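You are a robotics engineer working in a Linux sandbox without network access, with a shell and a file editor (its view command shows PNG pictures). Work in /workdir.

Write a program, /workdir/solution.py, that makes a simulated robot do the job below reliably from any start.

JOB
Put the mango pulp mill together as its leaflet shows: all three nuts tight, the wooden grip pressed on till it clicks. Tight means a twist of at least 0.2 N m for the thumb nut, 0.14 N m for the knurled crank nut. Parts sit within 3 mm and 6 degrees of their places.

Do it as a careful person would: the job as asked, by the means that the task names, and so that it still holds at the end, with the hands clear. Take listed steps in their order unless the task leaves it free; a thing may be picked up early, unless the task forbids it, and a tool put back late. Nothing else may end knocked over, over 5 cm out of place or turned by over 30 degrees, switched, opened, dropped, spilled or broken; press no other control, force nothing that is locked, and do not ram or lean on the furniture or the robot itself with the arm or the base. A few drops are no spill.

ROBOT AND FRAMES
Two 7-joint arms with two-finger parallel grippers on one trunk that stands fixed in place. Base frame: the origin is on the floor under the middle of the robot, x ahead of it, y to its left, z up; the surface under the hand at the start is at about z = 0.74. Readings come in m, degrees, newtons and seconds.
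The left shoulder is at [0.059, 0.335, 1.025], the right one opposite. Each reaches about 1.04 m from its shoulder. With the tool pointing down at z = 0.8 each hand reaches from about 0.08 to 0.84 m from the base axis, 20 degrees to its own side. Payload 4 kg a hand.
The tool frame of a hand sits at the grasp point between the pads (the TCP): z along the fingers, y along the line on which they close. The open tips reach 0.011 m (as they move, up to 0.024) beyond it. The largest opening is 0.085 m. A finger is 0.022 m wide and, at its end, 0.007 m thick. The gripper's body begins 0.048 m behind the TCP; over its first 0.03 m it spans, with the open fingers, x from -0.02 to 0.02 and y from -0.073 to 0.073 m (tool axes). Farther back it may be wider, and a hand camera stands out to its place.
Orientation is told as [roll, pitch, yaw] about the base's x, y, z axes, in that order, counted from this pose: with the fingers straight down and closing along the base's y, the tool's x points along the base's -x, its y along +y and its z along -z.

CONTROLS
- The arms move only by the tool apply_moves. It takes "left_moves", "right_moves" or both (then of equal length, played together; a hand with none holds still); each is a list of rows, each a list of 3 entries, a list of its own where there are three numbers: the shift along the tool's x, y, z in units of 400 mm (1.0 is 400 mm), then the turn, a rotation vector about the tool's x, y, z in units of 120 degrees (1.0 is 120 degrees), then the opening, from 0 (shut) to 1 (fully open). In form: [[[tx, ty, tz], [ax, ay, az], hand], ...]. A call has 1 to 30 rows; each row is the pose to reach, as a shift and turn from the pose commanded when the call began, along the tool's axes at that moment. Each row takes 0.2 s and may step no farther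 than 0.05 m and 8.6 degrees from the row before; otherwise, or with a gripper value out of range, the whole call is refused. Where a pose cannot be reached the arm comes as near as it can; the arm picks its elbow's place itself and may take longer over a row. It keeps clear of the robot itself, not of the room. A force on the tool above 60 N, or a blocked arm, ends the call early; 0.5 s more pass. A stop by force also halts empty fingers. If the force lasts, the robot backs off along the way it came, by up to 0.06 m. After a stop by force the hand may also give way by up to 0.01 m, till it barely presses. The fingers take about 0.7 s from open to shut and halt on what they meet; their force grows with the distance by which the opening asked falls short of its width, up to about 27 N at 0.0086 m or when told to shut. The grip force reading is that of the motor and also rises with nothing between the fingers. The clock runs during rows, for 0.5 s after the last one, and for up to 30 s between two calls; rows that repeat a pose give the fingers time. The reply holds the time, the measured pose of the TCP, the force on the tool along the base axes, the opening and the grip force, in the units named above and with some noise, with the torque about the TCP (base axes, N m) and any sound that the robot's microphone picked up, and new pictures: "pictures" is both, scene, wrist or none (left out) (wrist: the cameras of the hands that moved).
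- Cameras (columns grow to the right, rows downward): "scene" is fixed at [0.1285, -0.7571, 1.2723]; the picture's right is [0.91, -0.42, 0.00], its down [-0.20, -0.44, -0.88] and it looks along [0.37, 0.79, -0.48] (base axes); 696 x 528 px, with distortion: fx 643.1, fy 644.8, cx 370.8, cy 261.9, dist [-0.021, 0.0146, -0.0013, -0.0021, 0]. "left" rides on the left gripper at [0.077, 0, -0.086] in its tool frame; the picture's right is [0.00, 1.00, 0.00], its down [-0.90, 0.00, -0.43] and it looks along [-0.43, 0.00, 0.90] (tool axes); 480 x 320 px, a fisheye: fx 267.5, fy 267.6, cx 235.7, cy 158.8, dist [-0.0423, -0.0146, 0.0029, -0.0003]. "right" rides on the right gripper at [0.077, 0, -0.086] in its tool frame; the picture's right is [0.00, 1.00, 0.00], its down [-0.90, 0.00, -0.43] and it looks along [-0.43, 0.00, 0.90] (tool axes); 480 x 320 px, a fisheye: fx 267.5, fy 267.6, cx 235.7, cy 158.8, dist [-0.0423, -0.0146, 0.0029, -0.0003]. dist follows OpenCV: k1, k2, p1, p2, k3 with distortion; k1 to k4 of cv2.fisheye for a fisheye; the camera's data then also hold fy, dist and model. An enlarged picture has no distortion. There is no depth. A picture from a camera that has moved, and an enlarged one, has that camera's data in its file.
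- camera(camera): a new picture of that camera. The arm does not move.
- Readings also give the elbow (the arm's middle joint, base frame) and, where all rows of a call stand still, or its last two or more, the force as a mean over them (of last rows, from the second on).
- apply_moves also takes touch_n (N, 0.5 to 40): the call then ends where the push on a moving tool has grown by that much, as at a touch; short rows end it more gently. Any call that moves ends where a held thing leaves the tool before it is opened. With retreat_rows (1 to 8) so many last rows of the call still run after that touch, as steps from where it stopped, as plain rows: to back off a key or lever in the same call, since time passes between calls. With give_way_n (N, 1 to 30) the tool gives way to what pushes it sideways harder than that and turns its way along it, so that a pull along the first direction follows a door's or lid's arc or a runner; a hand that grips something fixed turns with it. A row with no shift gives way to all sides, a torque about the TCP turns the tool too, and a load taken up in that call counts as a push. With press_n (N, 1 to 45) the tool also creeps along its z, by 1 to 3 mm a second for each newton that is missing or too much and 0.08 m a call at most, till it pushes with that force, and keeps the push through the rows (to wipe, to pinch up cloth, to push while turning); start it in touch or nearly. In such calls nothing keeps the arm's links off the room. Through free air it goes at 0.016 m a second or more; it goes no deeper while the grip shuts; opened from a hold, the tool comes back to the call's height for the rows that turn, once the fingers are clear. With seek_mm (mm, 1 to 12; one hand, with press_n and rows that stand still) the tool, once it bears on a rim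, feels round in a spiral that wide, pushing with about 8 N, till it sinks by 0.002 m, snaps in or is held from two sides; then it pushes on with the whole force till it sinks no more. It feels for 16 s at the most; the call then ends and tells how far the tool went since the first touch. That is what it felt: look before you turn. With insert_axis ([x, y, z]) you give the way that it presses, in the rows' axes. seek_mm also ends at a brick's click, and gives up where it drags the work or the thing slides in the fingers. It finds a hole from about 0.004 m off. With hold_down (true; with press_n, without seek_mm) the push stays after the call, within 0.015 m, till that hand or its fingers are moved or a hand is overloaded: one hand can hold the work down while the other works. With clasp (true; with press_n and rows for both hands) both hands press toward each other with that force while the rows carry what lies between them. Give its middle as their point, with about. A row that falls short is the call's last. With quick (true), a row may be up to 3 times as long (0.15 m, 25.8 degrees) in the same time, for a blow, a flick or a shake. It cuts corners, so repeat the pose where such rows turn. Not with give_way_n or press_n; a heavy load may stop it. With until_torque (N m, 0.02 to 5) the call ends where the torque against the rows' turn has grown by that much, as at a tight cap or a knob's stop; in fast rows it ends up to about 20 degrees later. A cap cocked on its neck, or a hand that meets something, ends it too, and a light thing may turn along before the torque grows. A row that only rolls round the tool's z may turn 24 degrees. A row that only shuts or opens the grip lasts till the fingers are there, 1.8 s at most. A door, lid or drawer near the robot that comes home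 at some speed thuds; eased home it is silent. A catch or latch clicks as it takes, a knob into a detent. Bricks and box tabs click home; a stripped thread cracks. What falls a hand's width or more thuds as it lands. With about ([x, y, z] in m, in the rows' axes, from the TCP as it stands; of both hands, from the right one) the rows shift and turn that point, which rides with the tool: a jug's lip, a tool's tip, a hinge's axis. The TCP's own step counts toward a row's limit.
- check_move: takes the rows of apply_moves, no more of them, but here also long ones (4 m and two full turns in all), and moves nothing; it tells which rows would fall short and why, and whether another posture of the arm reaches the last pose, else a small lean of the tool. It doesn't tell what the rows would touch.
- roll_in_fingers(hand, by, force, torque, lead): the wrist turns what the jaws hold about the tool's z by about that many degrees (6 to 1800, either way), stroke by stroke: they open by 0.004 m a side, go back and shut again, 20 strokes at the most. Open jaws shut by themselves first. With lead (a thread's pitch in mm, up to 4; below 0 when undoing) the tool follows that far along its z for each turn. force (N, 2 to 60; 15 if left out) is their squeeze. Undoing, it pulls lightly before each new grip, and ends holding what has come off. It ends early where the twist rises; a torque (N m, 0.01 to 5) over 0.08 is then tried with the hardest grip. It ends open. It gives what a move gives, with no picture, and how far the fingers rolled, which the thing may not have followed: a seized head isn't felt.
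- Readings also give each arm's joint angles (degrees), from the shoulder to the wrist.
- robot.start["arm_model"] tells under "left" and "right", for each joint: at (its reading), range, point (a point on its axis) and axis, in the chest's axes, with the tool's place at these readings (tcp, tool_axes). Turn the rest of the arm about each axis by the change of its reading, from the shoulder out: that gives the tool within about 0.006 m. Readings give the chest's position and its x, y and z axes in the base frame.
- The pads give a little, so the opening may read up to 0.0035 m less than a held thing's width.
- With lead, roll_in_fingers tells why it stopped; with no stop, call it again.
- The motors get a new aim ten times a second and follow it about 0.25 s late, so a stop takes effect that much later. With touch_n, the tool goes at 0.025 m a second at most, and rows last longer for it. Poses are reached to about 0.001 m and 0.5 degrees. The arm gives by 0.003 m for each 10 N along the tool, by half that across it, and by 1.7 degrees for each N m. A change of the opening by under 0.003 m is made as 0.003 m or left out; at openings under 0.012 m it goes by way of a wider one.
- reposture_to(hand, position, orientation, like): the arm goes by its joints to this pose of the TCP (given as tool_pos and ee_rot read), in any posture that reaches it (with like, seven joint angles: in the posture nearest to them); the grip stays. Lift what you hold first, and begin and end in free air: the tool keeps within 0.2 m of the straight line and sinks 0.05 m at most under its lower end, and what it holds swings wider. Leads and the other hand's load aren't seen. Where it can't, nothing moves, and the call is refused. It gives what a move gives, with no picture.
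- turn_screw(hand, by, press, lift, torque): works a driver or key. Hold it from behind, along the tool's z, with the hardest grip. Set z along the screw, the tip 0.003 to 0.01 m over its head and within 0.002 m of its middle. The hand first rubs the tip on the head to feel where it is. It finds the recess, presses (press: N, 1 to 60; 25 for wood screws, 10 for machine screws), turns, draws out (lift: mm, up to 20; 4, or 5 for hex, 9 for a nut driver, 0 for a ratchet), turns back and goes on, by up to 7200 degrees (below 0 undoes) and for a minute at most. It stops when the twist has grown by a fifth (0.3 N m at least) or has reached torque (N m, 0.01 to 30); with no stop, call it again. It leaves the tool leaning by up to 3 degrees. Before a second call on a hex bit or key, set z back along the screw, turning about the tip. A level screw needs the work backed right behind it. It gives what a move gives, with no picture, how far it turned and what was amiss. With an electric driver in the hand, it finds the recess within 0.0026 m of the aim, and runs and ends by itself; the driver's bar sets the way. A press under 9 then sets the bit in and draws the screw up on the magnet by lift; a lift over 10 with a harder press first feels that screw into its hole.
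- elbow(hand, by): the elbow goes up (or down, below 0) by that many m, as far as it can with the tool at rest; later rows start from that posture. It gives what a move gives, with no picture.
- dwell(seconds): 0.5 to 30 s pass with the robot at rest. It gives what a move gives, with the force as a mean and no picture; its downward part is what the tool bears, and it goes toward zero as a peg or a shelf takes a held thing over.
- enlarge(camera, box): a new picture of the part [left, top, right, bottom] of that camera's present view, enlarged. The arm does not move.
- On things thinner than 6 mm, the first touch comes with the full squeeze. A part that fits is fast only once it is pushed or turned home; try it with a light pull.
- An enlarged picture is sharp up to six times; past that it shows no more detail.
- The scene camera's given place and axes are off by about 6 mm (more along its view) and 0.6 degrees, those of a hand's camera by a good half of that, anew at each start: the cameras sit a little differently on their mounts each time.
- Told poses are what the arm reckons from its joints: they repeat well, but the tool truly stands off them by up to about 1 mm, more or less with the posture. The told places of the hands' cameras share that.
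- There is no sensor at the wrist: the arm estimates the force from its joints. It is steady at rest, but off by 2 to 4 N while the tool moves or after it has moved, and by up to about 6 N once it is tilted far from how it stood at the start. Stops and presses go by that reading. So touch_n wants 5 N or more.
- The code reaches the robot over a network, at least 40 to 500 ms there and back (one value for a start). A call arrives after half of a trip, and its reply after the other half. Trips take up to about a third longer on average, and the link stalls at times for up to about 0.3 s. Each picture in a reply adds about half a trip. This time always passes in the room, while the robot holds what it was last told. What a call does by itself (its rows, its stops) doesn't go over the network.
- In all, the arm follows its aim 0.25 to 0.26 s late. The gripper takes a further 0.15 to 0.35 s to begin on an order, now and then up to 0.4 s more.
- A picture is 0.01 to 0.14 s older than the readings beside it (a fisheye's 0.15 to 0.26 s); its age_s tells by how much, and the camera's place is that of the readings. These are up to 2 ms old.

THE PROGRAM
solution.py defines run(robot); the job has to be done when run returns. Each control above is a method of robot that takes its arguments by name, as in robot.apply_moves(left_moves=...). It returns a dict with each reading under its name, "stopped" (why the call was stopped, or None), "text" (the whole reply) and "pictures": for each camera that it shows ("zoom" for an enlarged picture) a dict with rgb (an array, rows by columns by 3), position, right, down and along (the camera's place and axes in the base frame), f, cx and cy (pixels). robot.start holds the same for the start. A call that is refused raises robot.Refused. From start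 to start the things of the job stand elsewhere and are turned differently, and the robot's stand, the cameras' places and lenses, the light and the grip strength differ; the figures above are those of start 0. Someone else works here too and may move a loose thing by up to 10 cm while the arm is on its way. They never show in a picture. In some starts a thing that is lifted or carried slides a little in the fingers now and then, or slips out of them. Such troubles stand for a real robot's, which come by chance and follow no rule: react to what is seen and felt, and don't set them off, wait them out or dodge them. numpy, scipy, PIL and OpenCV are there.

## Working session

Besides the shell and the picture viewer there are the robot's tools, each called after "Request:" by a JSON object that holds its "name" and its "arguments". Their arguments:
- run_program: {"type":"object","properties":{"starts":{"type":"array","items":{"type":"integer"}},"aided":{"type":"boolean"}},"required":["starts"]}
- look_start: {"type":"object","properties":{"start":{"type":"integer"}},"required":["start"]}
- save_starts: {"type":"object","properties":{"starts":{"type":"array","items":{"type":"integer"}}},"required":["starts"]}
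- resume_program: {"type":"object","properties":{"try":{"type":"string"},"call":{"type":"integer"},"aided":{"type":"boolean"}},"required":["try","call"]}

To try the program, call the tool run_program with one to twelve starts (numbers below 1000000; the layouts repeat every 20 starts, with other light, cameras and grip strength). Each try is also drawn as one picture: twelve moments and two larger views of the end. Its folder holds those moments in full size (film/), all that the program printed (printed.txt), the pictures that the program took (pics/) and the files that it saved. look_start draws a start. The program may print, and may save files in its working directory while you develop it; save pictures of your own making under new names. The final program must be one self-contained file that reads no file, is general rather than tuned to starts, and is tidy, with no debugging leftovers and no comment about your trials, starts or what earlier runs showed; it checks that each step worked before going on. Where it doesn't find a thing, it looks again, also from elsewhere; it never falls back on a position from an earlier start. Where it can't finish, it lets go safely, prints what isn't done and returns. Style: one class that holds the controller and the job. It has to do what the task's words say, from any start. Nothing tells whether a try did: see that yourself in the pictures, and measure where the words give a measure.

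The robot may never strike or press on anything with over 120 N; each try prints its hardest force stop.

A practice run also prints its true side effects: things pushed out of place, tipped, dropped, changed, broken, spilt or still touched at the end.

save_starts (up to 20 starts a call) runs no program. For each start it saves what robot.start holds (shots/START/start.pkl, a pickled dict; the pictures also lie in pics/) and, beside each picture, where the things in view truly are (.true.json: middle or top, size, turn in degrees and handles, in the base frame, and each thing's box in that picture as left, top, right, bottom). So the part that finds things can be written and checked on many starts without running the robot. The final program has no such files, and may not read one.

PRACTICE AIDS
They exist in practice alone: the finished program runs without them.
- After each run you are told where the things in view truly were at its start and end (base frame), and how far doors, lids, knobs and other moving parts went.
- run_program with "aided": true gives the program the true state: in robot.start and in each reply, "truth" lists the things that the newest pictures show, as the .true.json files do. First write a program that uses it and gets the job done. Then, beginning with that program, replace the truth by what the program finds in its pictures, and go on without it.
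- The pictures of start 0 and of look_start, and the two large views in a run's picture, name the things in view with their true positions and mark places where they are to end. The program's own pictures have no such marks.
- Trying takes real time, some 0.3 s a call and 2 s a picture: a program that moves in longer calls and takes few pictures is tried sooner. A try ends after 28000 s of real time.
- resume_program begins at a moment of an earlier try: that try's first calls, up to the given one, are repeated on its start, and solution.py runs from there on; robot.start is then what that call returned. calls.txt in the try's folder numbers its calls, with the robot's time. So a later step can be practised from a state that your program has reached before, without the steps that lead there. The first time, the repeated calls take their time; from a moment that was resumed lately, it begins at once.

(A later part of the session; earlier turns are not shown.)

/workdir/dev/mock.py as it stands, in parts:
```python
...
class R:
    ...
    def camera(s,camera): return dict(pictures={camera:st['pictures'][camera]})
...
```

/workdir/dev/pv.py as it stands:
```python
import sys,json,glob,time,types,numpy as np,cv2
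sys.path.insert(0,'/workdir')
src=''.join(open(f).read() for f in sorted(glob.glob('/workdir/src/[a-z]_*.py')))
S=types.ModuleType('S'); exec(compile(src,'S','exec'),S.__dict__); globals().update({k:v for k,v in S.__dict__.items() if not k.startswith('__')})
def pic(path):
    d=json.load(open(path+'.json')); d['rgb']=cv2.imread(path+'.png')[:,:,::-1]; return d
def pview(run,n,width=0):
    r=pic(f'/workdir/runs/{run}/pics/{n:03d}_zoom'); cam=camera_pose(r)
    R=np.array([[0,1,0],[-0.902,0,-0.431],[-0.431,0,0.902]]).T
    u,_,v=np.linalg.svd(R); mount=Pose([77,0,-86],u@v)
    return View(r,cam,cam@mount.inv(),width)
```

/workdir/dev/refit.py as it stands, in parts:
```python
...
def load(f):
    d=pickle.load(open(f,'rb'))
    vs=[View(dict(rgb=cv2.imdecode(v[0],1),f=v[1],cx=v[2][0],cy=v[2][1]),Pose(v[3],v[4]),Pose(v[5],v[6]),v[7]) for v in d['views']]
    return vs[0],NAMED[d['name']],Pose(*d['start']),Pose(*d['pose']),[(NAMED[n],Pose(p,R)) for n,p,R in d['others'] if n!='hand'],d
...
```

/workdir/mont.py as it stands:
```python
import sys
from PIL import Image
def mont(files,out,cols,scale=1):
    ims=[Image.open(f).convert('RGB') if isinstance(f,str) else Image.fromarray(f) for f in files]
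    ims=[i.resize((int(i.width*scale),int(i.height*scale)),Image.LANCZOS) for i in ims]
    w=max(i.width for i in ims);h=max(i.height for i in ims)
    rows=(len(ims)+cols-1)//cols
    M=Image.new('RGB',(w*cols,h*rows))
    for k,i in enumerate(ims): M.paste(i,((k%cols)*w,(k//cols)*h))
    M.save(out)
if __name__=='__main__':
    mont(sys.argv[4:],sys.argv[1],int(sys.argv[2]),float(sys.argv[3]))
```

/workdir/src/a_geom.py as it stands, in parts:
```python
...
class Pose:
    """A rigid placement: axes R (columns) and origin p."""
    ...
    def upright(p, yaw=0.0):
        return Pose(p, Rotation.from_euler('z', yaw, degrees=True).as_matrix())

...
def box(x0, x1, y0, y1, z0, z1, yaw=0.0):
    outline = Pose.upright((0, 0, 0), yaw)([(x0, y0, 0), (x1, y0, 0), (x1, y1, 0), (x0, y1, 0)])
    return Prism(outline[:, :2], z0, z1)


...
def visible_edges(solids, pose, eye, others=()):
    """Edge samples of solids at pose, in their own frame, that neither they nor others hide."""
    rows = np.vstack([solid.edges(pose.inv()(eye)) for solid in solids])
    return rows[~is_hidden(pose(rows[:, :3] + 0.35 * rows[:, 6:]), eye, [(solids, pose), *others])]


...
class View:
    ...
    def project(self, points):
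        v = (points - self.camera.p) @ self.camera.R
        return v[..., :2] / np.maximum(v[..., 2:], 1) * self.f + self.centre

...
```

```bash
cd /workdir; grep -v "FIT" runs/032_start64/log.txt | cut -c1-220 | tail -n +151 | sed 's/stops so far.*76 N//' | grep -v TRUE; echo; for r in runs/02[5-8]_*; do grep -H -B1 -E "held thing left" $r/log.txt 2>/dev/null | cut -c1-170;  grep -H -E "HELD False" $r/log.txt 2>/dev/null| cut -c1-200; done
```

```text
  #107 t1347 r apply  (466.9 -359.3 1026.0 | 0.5 25.0 -127.1) F [1.3, 1.3, 0.8] Mz 0.08 w 85.2 j67 67 20 el 128 -643 1298 
  #108 t1349 r apply  (468.4 -358.9 1032.2 | 0.6 21.6 -111.0) F [1.5, 1.8, -2.8] Mz 0.0 w 85.2 j67 78 34 el 172 -646 1280 
  #109 t1350 r apply  (469.9 -358.5 1038.6 | 0.4 17.9 -94.9) F [2.7, -0.3, 0.0] Mz 0.15 w 85.2 j67 89 48 el 214 -638 1267 
  #110 t1352 r apply  (472.0 -358.4 1044.9 | 0.7 14.6 -79.2) F [1.3, -0.4, -1.1] Mz 0.22 w 85.2 j67 97 61 el 246 -624 1261 
  #111 t1354 r apply  (474.6 -357.5 1053.1 | 0.1 9.9 -57.5) F [0.5, 1.2, -2.2] Mz 0.01 w 85.2 j67 104 80 el 273 -598 1270 
  #112 t1355 r apply  (477.2 -357.3 1061.5 | -0.2 4.8 -36.4) F [3.6, 0.2, 0.4] Mz 0.28 w 85.2 j67 104 101 el 271 -576 1294 
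  #113 t1358 r apply  (478.4 -357.2 1070.3 | 0.1 -0.2 -15.0) F [-0.8, 1.0, -0.7] Mz 0.07 w 85.2 j67 104 120 el 265 -575 1299 
  SPOT crank (507 -360 -149) (465 -390 36)
  SPOT crank nut (387 -426 -0)
  SPOT grip (445 -449 -0)
CHOOSE_GRASP crank
  GRASP (506.8 -360.4 744.0 | 0.0 0.0 -148.2) tilt 0 (np.float64(-148.19023425214252), 0) room 12.0
  #118 t1396 r apply  (485.6 -358.5 1048.3 | -0.1 0.1 -48.6) F [2.8, -0.1, -0.8] Mz 0.16 w 43.2 j67 96 92 el 249 -561 1322 
  #119 t1398 r apply  (492.1 -358.9 1026.9 | 0.2 0.1 -81.6) F [0.9, -0.7, -1.4] Mz -0.02 w 43.2 j67 88 64 el 235 -543 1343 
  #120 t1400 r apply  (498.0 -360.4 1004.6 | 0.2 -0.1 -115.1) F [2.1, 1.0, 0.5] Mz -0.08 w 43.2 j67 80 36 el 230 -516 1362 
  #121 t1402 r apply  (505.6 -360.9 983.0 | -0.1 -0.3 -147.9) F [2.1, 1.6, -0.5] Mz 0.11 w 43.2 j67 75 8 el 233 -491 1373 
  #122 t1405 r apply  (505.6 -361.8 818.7 | 0.0 0.5 -148.4) F [0.6, 1.3, -2.2] Mz 0.1 w 43.2 j67 52 -4 el 302 -514 1316 
  #124 t1432 r apply  (506.5 -361.6 803.7 | -0.2 -0.2 -148.1) F [1.3, 0.5, 0.5] Mz -0.06 w 43.2 j67 51 -5 el 313 -514 1307 
  #125 t1434 r apply {'touch_n': 9} (505.0 -361.6 770.0 | 0.1 0.1 -148.1) F [2.2, -0.3, 0.9] Mz 0.08 w 43.2 j67 47 -8 el 329 -515 1290 
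  #126 t1436 r apply  (505.4 -361.6 770.2 | 0.1 0.1 -148.1) F [2.1, -0.2, 0.7] Mz 0.12 w 24.1 j67 47 -8 el 329 -515 1290 
  #127 t1438 r apply  (505.5 -360.7 984.4 | 0.1 0.2 -148.1) F [2.6, 0.6, -0.4] Mz 0.02 w 24.1 j67 74 8 el 230 -491 1375 
  #128 t1440 r apply  (506.8 -267.1 986.4 | 0.5 0.1 170.0) F [2.2, 1.7, -1.3] Mz -0.01 w 24.1 j67 72 -39 el 248 -415 1392 
  #129 t1443 r apply  (508.8 -173.5 988.6 | 0.0 -0.1 127.3) F [2.3, 2.0, -1.4] Mz 0.22 w 24.1 j67 73 -91 el 274 -364 1386 
  #130 t1445 r apply  (509.3 -79.8 990.8 | 0.0 0.4 85.2) F [2.1, 1.3, -1.0] Mz 0.1 w 24.1 j67 82 -150 el 337 -337 1342 
SEE_HELD right
  HELD True crank (2.2 0.0 26.2 | 0.0 0.1 0.2) world (509.1 -82.2 964.6 | -0.0 0.5 85.0)
  #134 t1453 r apply  (508.7 -79.0 981.6 | -0.0 -0.3 84.2) F [1.2, 0.4, -0.7] Mz 0.12 w 24.1 j67 80 -151 el 338 -340 1341 
  #135 t1454 r apply {'touch_n': 9} (508.8 -78.7 968.6 | 0.0 -0.3 84.3) F [0.6, 2.3, -1.4] Mz 0.13 w 24.1 j67 78 -152 el 342 -340 1337 
  #136 t1456 r apply  (509.8 -78.9 968.4 | 0.0 0.3 84.8) F [1.2, 2.8, -0.1] Mz 0.05 w 24.1 j67 79 -152 el 343 -338 1336 
  #137 t1457 r apply  (509.6 -78.6 968.7 | 0.5 -0.3 84.3) F [1.5, 1.3, -0.7] Mz -0.06 w 24.1 j67 79 -152 el 344 -340 1336 
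LOWER right
  #138 t1462 r apply {'touch_n': 7} (509.9 -79.0 946.0 | -0.0 -0.2 84.3) F [1.6, 1.6, 0.1] Mz 0.11 w 24.1 j67 75 -153 el 350 -340 1330  stopped in row 24 (right hand): TOUCH
  END True [0.63, -0.11, -0.21]
  #139 t1463 r apply  (509.9 -78.9 946.0 | 0.1 0.3 84.3) F [1.2, -0.6, 1.0] Mz 0.12 w 36.4 j67 76 -153 el 350 -337 1330 
  #140 t1465 r apply  (509.3 -79.4 996.1 | 0.0 0.3 84.3) F [0.5, 1.3, -0.8] Mz -0.09 w 36.4 j67 83 -151 el 336 -337 1343 
SEAT crank (0.1 0.2 180.9 | -0.3 7.4 166.0) stand (509.0 -81.6 740.0 | 0.0 0.0 -81.6) lett 0.0
STATE 142 9
  #143 t1470 r apply  (465.9 -80.6 1020.9 | 0.0 4.8 171.5) F [0.8, 0.7, -0.6] Mz 0.05 w 36.4 j67 89 -81 el 349 -378 1327 
  #144 t1473 r apply  (423.5 -80.4 1045.1 | -0.2 9.0 -102.0) F [0.5, 1.6, 0.6] Mz 0.18 w 36.4 j67 95 -6 el 388 -431 1269 
  #145 t1476 r apply  (400.9 -80.9 1057.6 | 0.0 10.8 -58.5) F [1.5, 0.3, 0.8] Mz 0.16 w 36.4 j67 99 38 el 393 -427 1264 
  #146 t1478 r apply  (380.1 -82.4 1070.2 | 0.1 13.1 -15.0) F [2.8, -0.6, -2.7] Mz -0.14 w 36.4 j67 103 87 el 375 -397 1296 
  #147 t1481 r apply  (540.4 -122.2 1070.1 | -0.1 0.2 -15.0) F [1.7, 0.9, -0.3] Mz -0.01 w 36.4 j67 106 108 el 383 -379 1291 
  #148 t1483 r apply  (429.7 -292.5 1070.3 | 0.0 9.6 -15.0) F [1.1, -1.2, -0.3] Mz -0.08 w 36.4 j67 105 113 el 284 -544 1310 
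  #149 t1484 r apply  (376.2 -377.5 1070.1 | 0.1 15.1 -14.9) F [0.8, 1.6, 0.5] Mz 0.08 w 36.4 j67 108 124 el 212 -593 1316 
  #150 t1486 r apply  (348.2 -419.3 1069.7 | 0.1 17.5 -14.9) F [2.7, 0.8, -0.8] Mz -0.01 w 36.4 j67 108 133 el 169 -602 1327 
  #151 t1488 r apply  (320.2 -461.9 1070.2 | -0.1 20.0 -14.9) F [0.2, 0.1, -0.3] Mz -0.01 w 36.4 j67 111 140 el 134 -610 1330 
  #152 t1490 r apply  (485.8 -371.3 1069.4 | -0.3 10.0 -15.1) F [1.4, 1.7, 0.0] Mz 0.15 w 36.4 j67 106 134 el 271 -542 1321 
  #153 t1492 r apply  (648.6 -283.2 1070.5 | 0.2 0.0 -15.2) F [0.5, 1.5, -0.5] Mz 0.11 w 36.4 j67 108 138 el 384 -420 1279 
  #154 t1495 r apply  (651.4 -411.8 1070.4 | 0.1 0.0 -14.7) F [0.3, 1.9, -1.3] Mz 0.05 w 36.4 j67 109 152 el 363 -482 1274 

runs/026_start19/log.txt-STEP thumb tool -144 Mz 0.12 nut-pad -35 lag -3 thumb -108.0 FL 2.8 rolled None None
runs/026_start19/log.txt:  #341 t1315 r apply  (428.8 11.8 941.0 | -0.0 -0.2 -152.3) F [0.1, 2.2, -0.4] Mz 0.05 w 0.0 j67 66 -6 el 195 -151 1381 stopped in row 3 (right h
runs/027_start17/log.txt-  #88 t145 l apply  (526.7 177.9 805.0 | 0.1 0.1 35.3) F [1.3, 0.9, 1.3] Mz 0.11 w 11.6 j67 45 113 el 342 301 1336
runs/027_start17/log.txt:  #89 t147 l apply  (526.1 178.0 972.0 | -0.1 -0.1 35.2) F [0.3, 0.2, -0.5] Mz 0.03 w 0.0 j67 69 117 el 268 321 1391 stopped in row 6 (left hand)
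runs/028_start40/log.txt-FIND_STAND right
runs/028_start40/log.txt:  #276 t678 r apply  (446.6 -50.2 1052.3 | 0.2 4.3 -13.7) F [1.2, 0.0, 0.2] Mz -0.05 w 0.0 j67 88 111 el 295 -319 1374 stopped in row 5 (right ha
runs/028_start40/log.txt:  HELD False cup (0.3 -0.0 61.0 | 0.2 0.1 35.1) world (505.3 -13.2 867.8 | -0.1 0.2 2.3)
runs/028_start42/log.txt:  HELD False cup (-0.2 0.1 60.8 | 0.6 1.0 35.1) world (544.8 13.7 871.5 | -0.3 0.8 8.6)
runs/028_start57/log.txt:  HELD False hopper (-1.7 -36.5 96.7 | -11.2 6.7 34.5) world (505.5 -36.1 857.5 | 2.8 0.9 12.8)
runs/028_start57/log.txt:  HELD False hopper (-0.0 -36.5 93.0 | -10.9 7.2 34.1) world (504.2 -36.4 861.1 | 2.7 1.1 13.4)
runs/028_start58/log.txt-  #45 t71 l apply  (485.2 376.9 820.6 | -10.3 -0.1 34.8) F [-0.3, 0.7, 0.9] Mz 0.16 w 3.5 j67 32 140 el 258 481 1364
runs/028_start58/log.txt:  #46 t73 l apply  (485.3 376.8 953.1 | -10.2 -0.3 34.8) F [-2.1, 0.8, 0.5] Mz 0.13 w 0.0 j67 54 146 el 180 449 1410 stopped in row 5 (left hand)
runs/028_start58/log.txt:  HELD False paddle (0.4 0.1 68.1 | -0.3 0.6 -15.2) world (382.3 25.3 892.3 | -0.0 0.3 85.5)
```

```bash
cd /workdir; for r in runs/031_*; do echo $r $(grep -c dwell $r/calls.txt) $(grep dwell $r/calls.txt | tr '\n' ';'); done; grep -h "HELD True" runs/028_*/log.txt | awk '{k=$3; if($4!~/^\(/)k=k" "$4; sub(/.*HELD True [a-z ]*\(/,""); split($0,a," "); print k":",a[3]}' | sort | awk -F: '{s[$1]=s[$1] $2} END{for(k in s)print k,s[k]}'
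```

```text
runs/031_start60 1 185 498.8 s dwell;
runs/031_start61 1 212 780.5 s dwell;
runs/031_start62 1 183 307.9 s dwell;
runs/031_start63 0
runs/031_start64 1 225 812.0 s dwell;
runs/031_start65 1 47 86.8 s dwell;
runs/031_start66 2 65 120.2 s dwell;151 301.7 s dwell;
runs/031_start68 0
runs/031_start69 1 127 211.7 s dwell;
runs/031_start70 0
runs/031_start71 0
runs/031_start77 0
sieve  29.9 30.1 30.2 30.3 30.3 30.4 30.4 30.5 30.6 30.6 30.7 30.9
hopper  86.2 86.7 86.8 87.1 87.1 87.4 87.5 87.5 88.1 90.4 90.8 91.1
crank nut  27.3 27.3 27.5 27.7 27.9 28.0 28.0 28.3 28.3
thumb nut  26.7 26.9 27.1 27.2 27.3 27.4 27.4 27.5 27.5 27.5 27.5 27.6 27.6 27.7 27.7 27.9 28.0 28.1
cup  65.0 68.0 68.0 68.2 68.3 68.4 68.6 68.6 68.8 68.9 69.4 69.5 69.5
crank  25.8 26.0 26.0 26.1 26.5 26.6 26.7 26.8 27.2
bridge  24.7 25.1 25.3 25.5 25.5 25.6 25.8 28.6 28.8
paddle  60.6 60.7 60.8 60.8 60.9 61.0 61.1 61.2 61.2 61.4 61.4 63.9
sleeve  28.0 31.6 32.3 32.4 32.6 32.7 32.7 32.8 33.1 33.1 33.1 33.2
grip  36.6 37.6 37.9 38.1 38.5 38.5 38.6 38.9 39.1
```

```bash
cd /workdir; python3 - <<'E'
import glob,json,os,cv2,numpy as np
ims=[]
for s in (60,61,62,65,66,69):
    run=f'runs/031_start{s}'
    calls=[l.split() for l in open(run+'/calls.txt')]
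    pics=sorted(glob.glob(run+'/pics/*_zoom.json'))
    en=[int(c[0]) for c in calls if c[-1]=='enlarge']
    d=[int(c[0]) for c in calls if c[-1]=='dwell'][0]
    print(s,len(pics),len(en),d,' '.join(f'{c[0]}:{c[1]}{c[-1][0]}' for c in calls[d-3:d+40]))
    J=[json.load(open(p)) for p in pics]
    wide=[i for i,j in enumerate(J) if j['f']<340 and j['position'][2]>1.1]
    print('   wide',[(os.path.basename(pics[i])[:3],J[i]['position'][:2]) for i in wide])
E
```

```text
60 109 109 185 183:496.1a 184:497.5a 185:498.8d 186:500.2a 187:502.5a 188:502.6e 189:502.9e 190:510.2e 191:511.6e 192:512.4e 193:515.1a 194:517.5a 195:517.5e 196:521.4a 197:524.3a 198:526.6a 199:526.7e 200:530.5a 201:532.7a 202:534.3a 203:536.4a 204:539.0a 205:541.5a 206:544.1a 207:546.5a 208:547.8a 209:549.6a 210:551.5a 211:553.5a 212:556.0a 213:556.1e 214:556.3e 215:563.2e 216:564.7e 217:565.6e 218:569.5a 219:572.7a 220:575.8a 221:578.2a 222:578.2e 223:581.9a 224:584.1a 225:585.6a
   wide [('008', [0.3638, 0.0421]), ('014', [0.4014, 0.2439]), ('125', [0.4019, -0.2672]), ('226', [0.4015, -0.2672]), ('253', [0.4014, -0.2665]), ('280', [0.4017, -0.2666]), ('307', [0.4021, -0.2665]), ('328', [0.4014, -0.2672])]
61 90 90 212 210:777.6a 211:779.2a 212:780.5d 213:782.1a 214:784.3a 215:787.1a 216:787.2e 217:792.1e 218:812.0e 219:813.0e 220:816.2a 221:818.3a 222:820.7a 223:820.8e 224:835.9a 225:838.1a 226:840.0a 227:842.0a 228:844.5a 229:847.2a 230:850.4a 231:850.4e 232:853.1e 233:853.6e 234:857.4a 235:858.5a 236:859.7a 237:864.6a 238:866.0a 239:867.8a 240:867.9e 241:872.3a 242:874.7a 243:877.1a 244:878.9a 245:880.6a 246:883.2a 247:883.3e 248:885.7a 249:887.3a 250:888.9a 251:891.1a 252:894.5a
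   wide [('007', [0.365, 0.0426]), ('013', [0.3336, 0.3071]), ('127', [0.334, -0.2127]), ('259', [0.3343, -0.2123])]
62 107 107 183 181:305.1a 182:306.6a 183:307.9d 184:309.4a 185:310.8a 186:313.3a 187:313.4e 188:317.0a 189:318.5a 190:320.5a 191:322.6a 192:325.2a 193:325.2e 194:327.3e 195:327.6e 196:329.1a 197:330.6a 198:333.4a 199:334.9a 200:336.1a 201:402.1r 202:461.4r 203:525.6r 204:526.8a 205:539.0r 206:550.7r 207:552.5a 208:552.5e 209:555.7a 210:558.6a 211:560.6a 212:563.2a 213:563.2e 214:563.4e 215:570.2e 216:571.8e 217:572.5e 218:573.0e 219:575.4a 220:577.8a 221:577.9e 222:581.8a 223:583.3a
   wide [('008', [0.3651, 0.0433]), ('034', [0.3665, 0.0592]), ('041', [0.4402, 0.2716]), ('081', [0.4411, 0.2722]), ('156', [0.4411, -0.2389]), ('254', [0.4416, -0.2391])]
65 99 99 47 45:83.8a 46:85.3a 47:86.8d 48:88.3a 49:90.0a 50:92.3a 51:92.5e 52:92.9e 53:119.0e 54:145.2e 55:172.1e 56:196.3e 57:198.3e 58:200.9e 59:227.3e 60:255.0e 61:282.7e 62:310.3a 63:310.5e 64:310.9e 65:339.1a 66:340.6a 67:342.1a 68:344.5a 69:344.6e 70:363.4a 71:365.3a 72:367.0a 73:369.1a 74:371.0a 75:372.9a 76:375.0a 77:375.2e 78:376.4e 79:378.5a 80:379.9a 81:383.7a 82:385.2a 83:387.6a 84:387.8e 85:390.2a 86:391.7a 87:393.2a
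   wide [('013', [0.3654, 0.0426]), ('019', [0.3408, 0.2166]), ('065', [0.3425, 0.2173]), ('085', [0.3871, 0.1585]), ('156', [0.3406, -0.3025]), ('298', [0.3417, -0.3031])]
66 62 62 65 63:116.6a 64:118.6a 65:120.2d 66:121.2a 67:123.9a 68:124.2e 69:124.8e 70:131.2e 71:135.1a 72:136.7a 73:139.3a 74:139.7e 75:145.0a 76:146.7a 77:148.5a 78:150.8a 79:153.7a 80:155.9a 81:156.2e 82:158.0e 83:160.0a 84:161.5a 85:165.2a 86:166.8a 87:169.3a 88:169.6e 89:171.8a 90:173.8a 91:176.2a 92:176.6e 93:180.5a 94:184.0a 95:185.6a 96:187.9a 97:190.0a 98:192.0a 99:194.2a 100:194.6e 101:196.6e 102:199.2a 103:200.7a 104:205.8a 105:207.6a
   wide [('008', [0.3664, 0.043]), ('015', [0.3649, 0.2495]), ('088', [0.365, 0.2491]), ('143', [0.3648, -0.2656]), ('189', [0.3625, -0.2654]), ('197', [0.4157, -0.2079]), ('201', [0.2948, -0.2727]), ('203', [0.3639, -0.3697]), ('207', [0.3636, -0.1109]), ('209', [0.3644, -0.2459]), ('211', [0.3253, 0.0061]), ('213', [0.4649, -0.0275]), ('217', [0.2792, -0.3775])]
69 100 100 127 125:208.7a 126:210.3a 127:211.7d 128:212.5a 129:214.9a 130:214.9e 131:216.6e 132:248.4a 133:250.6a 134:250.7e 135:276.3a 136:279.5a 137:280.9a 138:282.9a 139:285.1a 140:287.1a 141:287.1e 142:288.8e 143:291.1a 144:292.3a 145:296.8a 146:298.2a 147:300.2a 148:300.2e 149:303.7a 150:305.3a 151:307.7a 152:309.6a 153:309.7e 154:309.9e 155:311.6e 156:312.7e 157:313.1e 158:318.0e 159:319.6e 160:320.5e 161:323.1a 162:325.5a 163:325.6e 164:327.8a 165:330.0a 166:330.1e 167:330.3e
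   wide [('008', [0.3645, 0.0422]), ('034', [0.3655, 0.0535]), ('041', [0.4082, 0.2656]), ('160', [0.4114, 0.2662]), ('187', [0.411, -0.2448]), ('201', [0.4114, -0.2455])]
```

```bash
cd /workdir; R=runs/031_start; python3 mont.py v/a.png 4 0.7 ${R}60/pics/{226,253,280,307}_zoom.png ${R}61/pics/259_zoom.png ${R}62/pics/254_zoom.png ${R}65/pics/{065,085,298}_zoom.png ${R}66/pics/088_zoom.png ${R}69/pics/{160,201}_zoom.png; sed -n 180,290p ${R}60/calls.txt | awk '{printf "%s:%s%s ",$1,$2,substr($4,1,1)}'
```

```text
180:490.9e 181:493.0a 182:494.5a 183:496.1a 184:497.5a 185:498.8d 186:500.2a 187:502.5a 188:502.6e 189:502.9e 190:510.2e 191:511.6e 192:512.4e 193:515.1a 194:517.5a 195:517.5e 196:521.4a 197:524.3a 198:526.6a 199:526.7e 200:530.5a 201:532.7a 202:534.3a 203:536.4a 204:539.0a 205:541.5a 206:544.1a 207:546.5a 208:547.8a 209:549.6a 210:551.5a 211:553.5a 212:556.0a 213:556.1e 214:556.3e 215:563.2e 216:564.7e 217:565.6e 218:569.5a 219:572.7a 220:575.8a 221:578.2a 222:578.2e 223:581.9a 224:584.1a 225:585.6a 226:587.6a 227:591.4a 228:595.1a 229:597.5a 230:599.9a 231:602.5a 232:605.4a 233:606.8a 234:608.5a 235:610.5a 236:612.4a 237:615.0a 238:615.0e 239:615.2e 240:622.0e 241:623.4e 242:624.2e 243:626.7a 244:629.1a 245:629.1e 246:632.8a 247:635.0a 248:637.4a 249:637.4e 250:641.0a 251:643.2a 252:644.7a 253:646.9a 254:649.5a 255:652.0a 256:654.6a 257:657.5a 258:658.9a 259:660.6a 260:662.7a 261:664.5a 262:666.9a 263:666.9e 264:667.1e 265:673.4e 266:674.8e 267:675.7e 268:678.3a 269:680.7a 270:680.8e 271:684.4a 272:686.6a 273:688.6a 274:691.2a 275:694.6a 276:697.1a 277:700.2a 278:701.5a 279:703.3a 280:705.0a 281:707.0a 282:709.5a 283:709.6e 284:709.8e 285:716.4e 286:717.8e 287:718.6e 288:721.3a 289:723.7a 290:723.7e 
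```

View /workdir/v/a.png

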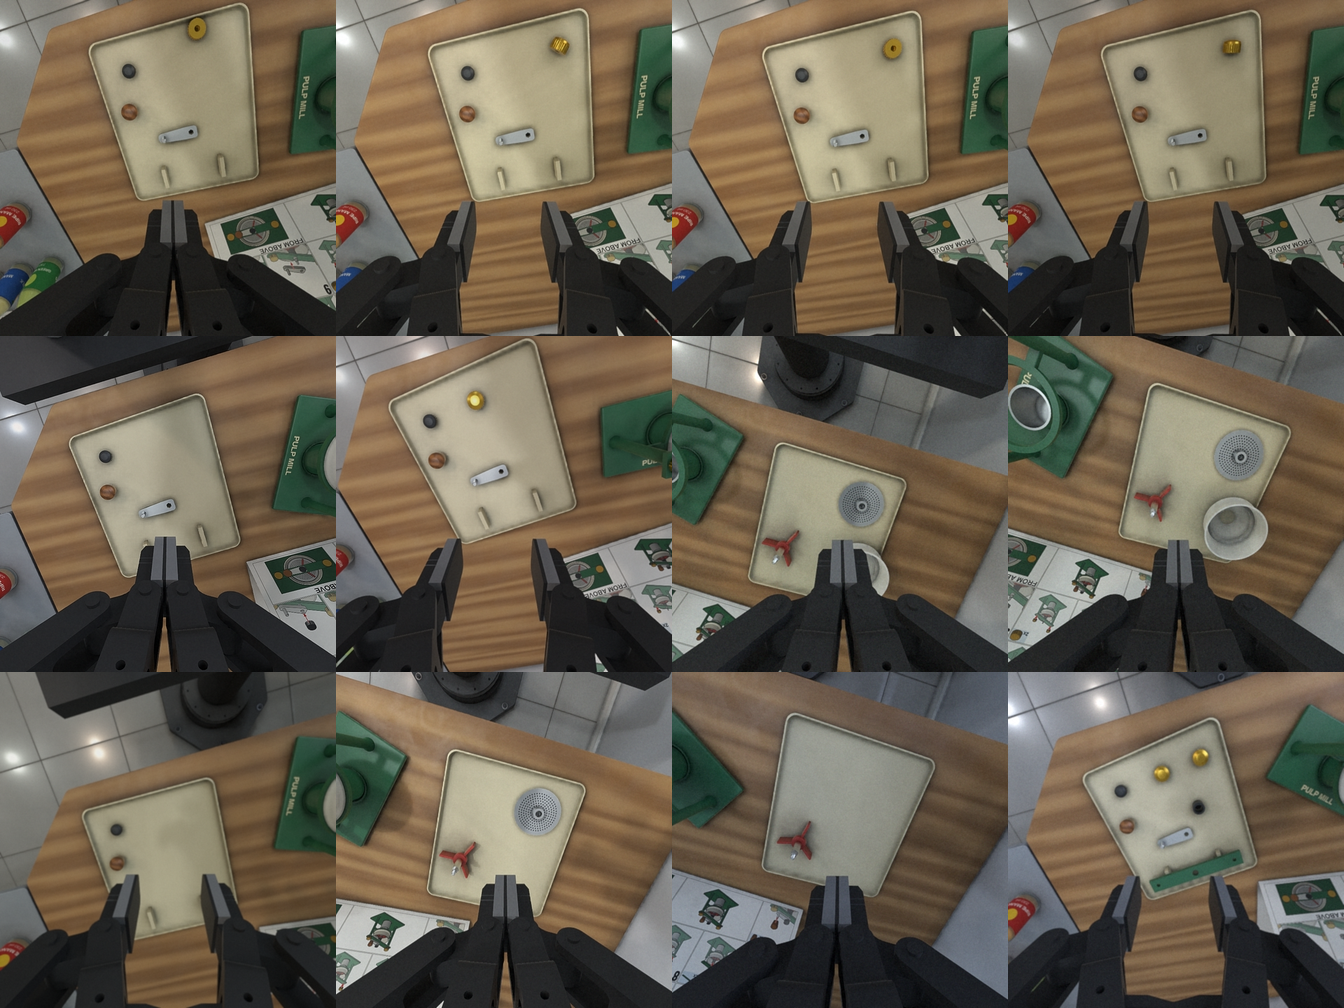

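```bash
cd /workdir; cat > /tmp/t4.py <<'E'
exec(open('/workdir/dev/pv.py').read())
ims=[]
for run,n,home in (('031_start64',272,(579,-380,-98)),('031_start64',305,(579,-380,-98)),('031_start66',197,(570,-291,-93)),('031_start66',180,(570,-291,-93))):
    v=pview(run,n); H=Pose.upright((*home[:2],768),home[2])
    R=[box(x-3,x+3,-17,17,-24,0) for x in (-51,51)]
    im=cv2.resize(v.rgb.astype(np.uint8)[:,:,::-1],None,fx=4,fy=4,interpolation=cv2.INTER_CUBIC)
    for s in R:
        for u in v.project(H(visible_edges([s],H,v.camera.p)[:,:3])): cv2.circle(im,tuple(int(a*4+2) for a in u),1,(255,0,255),-1)
    if n==180: im=cv2.resize(im,(640,640))[60:560]
    else:
        c=(v.project(H.p)*4).astype(int); im=im[c[1]-250:c[1]+250,c[0]-320:c[0]+320]
    ims.append(im)
cv2.imwrite('/workdir/v/a.png',np.vstack([np.hstack(ims[:2]),np.hstack(ims[2:])]))
E
python3 /tmp/t4.py; cat > solution.py <<'E'
def run(robot):
    print(robot.start['text'])
E
```

```text
(no output)
```

View /workdir/v/a.png

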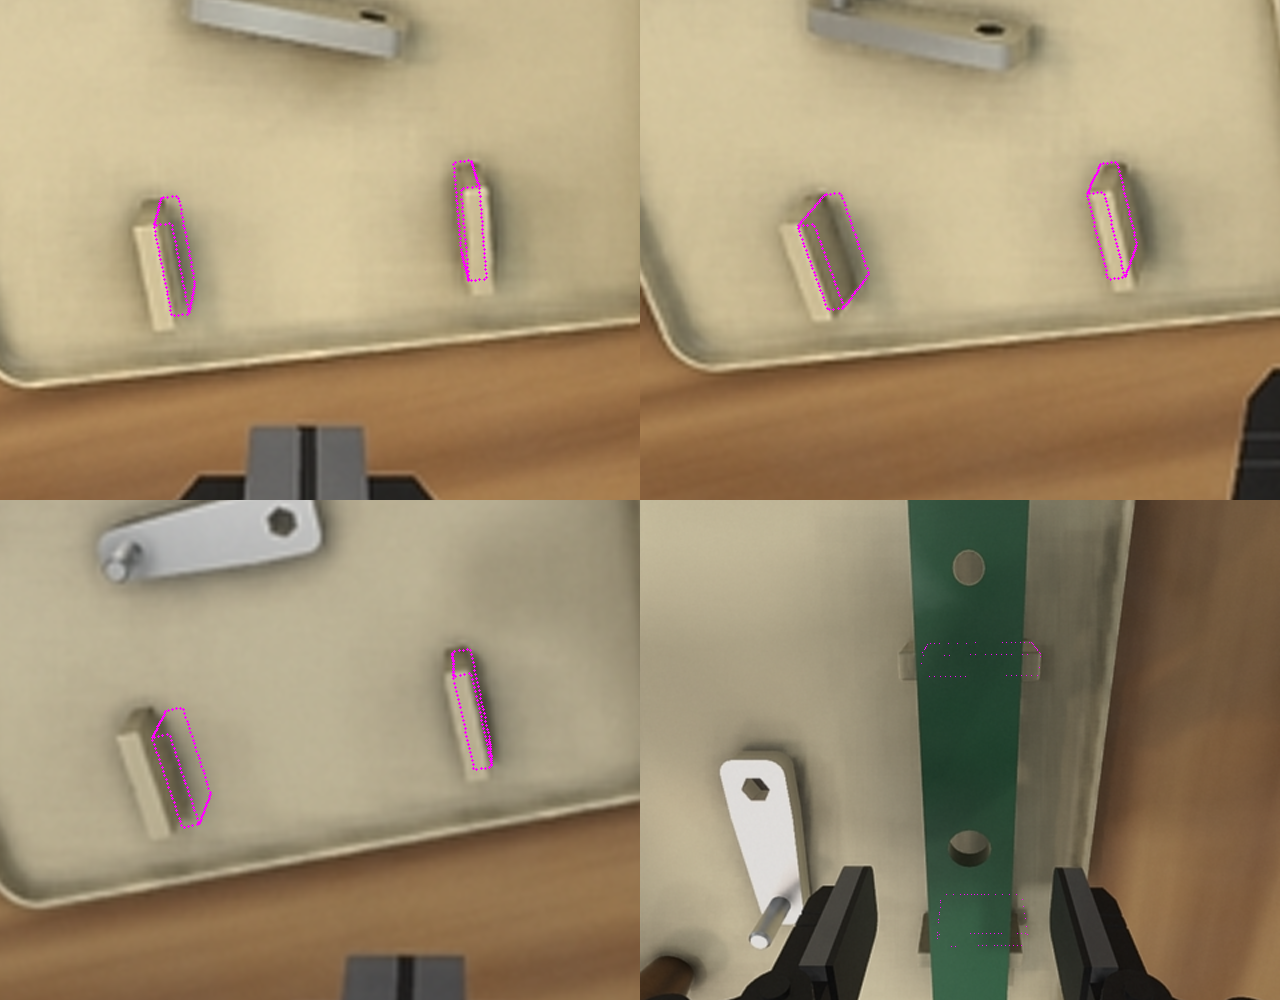

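Request:
{"name": "resume_program", "arguments": {"try": "031_start64", "call": 273}}

```text
start 64: the program ran to its end; ended at 1423 s after 0 calls; force stops 0; side effects: none; picture: runs/033_start64/film.png
truly, at the start (base frame, m): pulp mill stand middle [0.509, -0.082, 0.832], turned -82.0 degrees; pulp cup middle [0.414, 0.105, 0.773], turned -87.0 degrees; mill hopper middle [0.562, 0.239, 0.779], turned -87.0 degrees; sieve disc middle [0.417, 0.23, 0.752], turned -87.0 degrees; mill paddle middle [0.545, 0.105, 0.787], turned -87.0 degrees; shaft sleeve middle [0.517, -0.285, 0.755], turned -98.0 degrees; mill bridge middle [0.579, -0.38, 0.772], turned -98.0 degrees; mill crank middle [0.503, -0.384, 0.759], turned -98.0 degrees; thumb nut middle [0.398, -0.273, 0.753], turned -98.0 degrees; thumb nut middle [0.388, -0.342, 0.753], turned -98.0 degrees; knurled crank nut middle [0.376, -0.422, 0.752], turned -98.0 degrees; crank grip middle [0.434, -0.445, 0.761], turned -98.0 degrees; mill crank tray middle [0.48, -0.366, 0.754], turned -98.0 degrees; mill bowl tray middle [0.495, 0.18, 0.747], turned -87.0 degrees; pulp mill leaflet middle [0.79, -0.035, 0.873], turned -84.0 degrees
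truly, at the end (base frame, m): pulp mill stand middle [0.509, -0.082, 0.832], turned -82.0 degrees; pulp cup middle [0.508, -0.082, 0.783], turned -68.0 degrees; mill hopper middle [0.509, -0.081, 0.854], turned -68.0 degrees; sieve disc middle [0.509, -0.082, 0.858], turned -68.0 degrees; mill paddle middle [0.517, -0.087, 0.896], turned -36.0 degrees; shaft sleeve middle [0.51, -0.081, 0.892], turned -117.0 degrees; mill bridge middle [0.509, -0.082, 0.909], turned -82.0 degrees; mill crank middle [0.491, -0.361, 0.755], turned -114.0 degrees; thumb nut middle [0.497, -0.002, 0.922], turned -131.0 degrees; thumb nut middle [0.52, -0.161, 0.922], turned -130.0 degrees; knurled crank nut middle [0.376, -0.422, 0.752], turned -98.0 degrees; crank grip middle [0.434, -0.445, 0.761], turned -98.0 degrees; pulp mill leaflet middle [0.79, -0.035, 0.873], turned -84.0 degrees; mill bowl tray middle [0.495, 0.18, 0.747], turned -87.0 degrees
clock: 1422.8
left_tool_pos: [0.3997, 0.2394, 1.07]
left_ee_rot: [0.0, 9.8, 14.9]
left_contact_force: [2.1, 0.7, 0.0]
left_moment: [-0.31, 0.34, -0.04]
left_opening: 0.0276
left_grip_force: 0.0
left_joint angles: [-15.8, 15.5, -35.3, 87.9, 3.4, 87.6, 145.5]
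left_elbow: [0.1629, 0.366, 1.4311]
right_tool_pos: [0.6111, 0.0743, 1.0038]
right_ee_rot: [-1.1, 7.1, -73.8]
right_contact_force: [2.0, -0.3, -1.4]
right_moment: [0.12, 0.24, 0.12]
right_opening: 0.0428
right_grip_force: 0.0
right_joint angles: [32.7, 66.5, -17.0, 2.1, 9.1, 110.2, 70.2]
right_elbow: [0.3869, -0.1269, 1.1939]
right hand out of reach, approached as far as the arm can: row 10 (row 10: joint 4 at its end (1 is at the shoulder); short by 0.024 m and 5.0 degrees)
right joints allow a turn about the tool's z of: [240.0, -100.0]
chest position: [0.0001, 0.0, 1.0249]
chest axes: [[1.0, 0.0, 0.0], [0.0, 1.0, 0.0], [0.0, 0.0, 1.0]]
```

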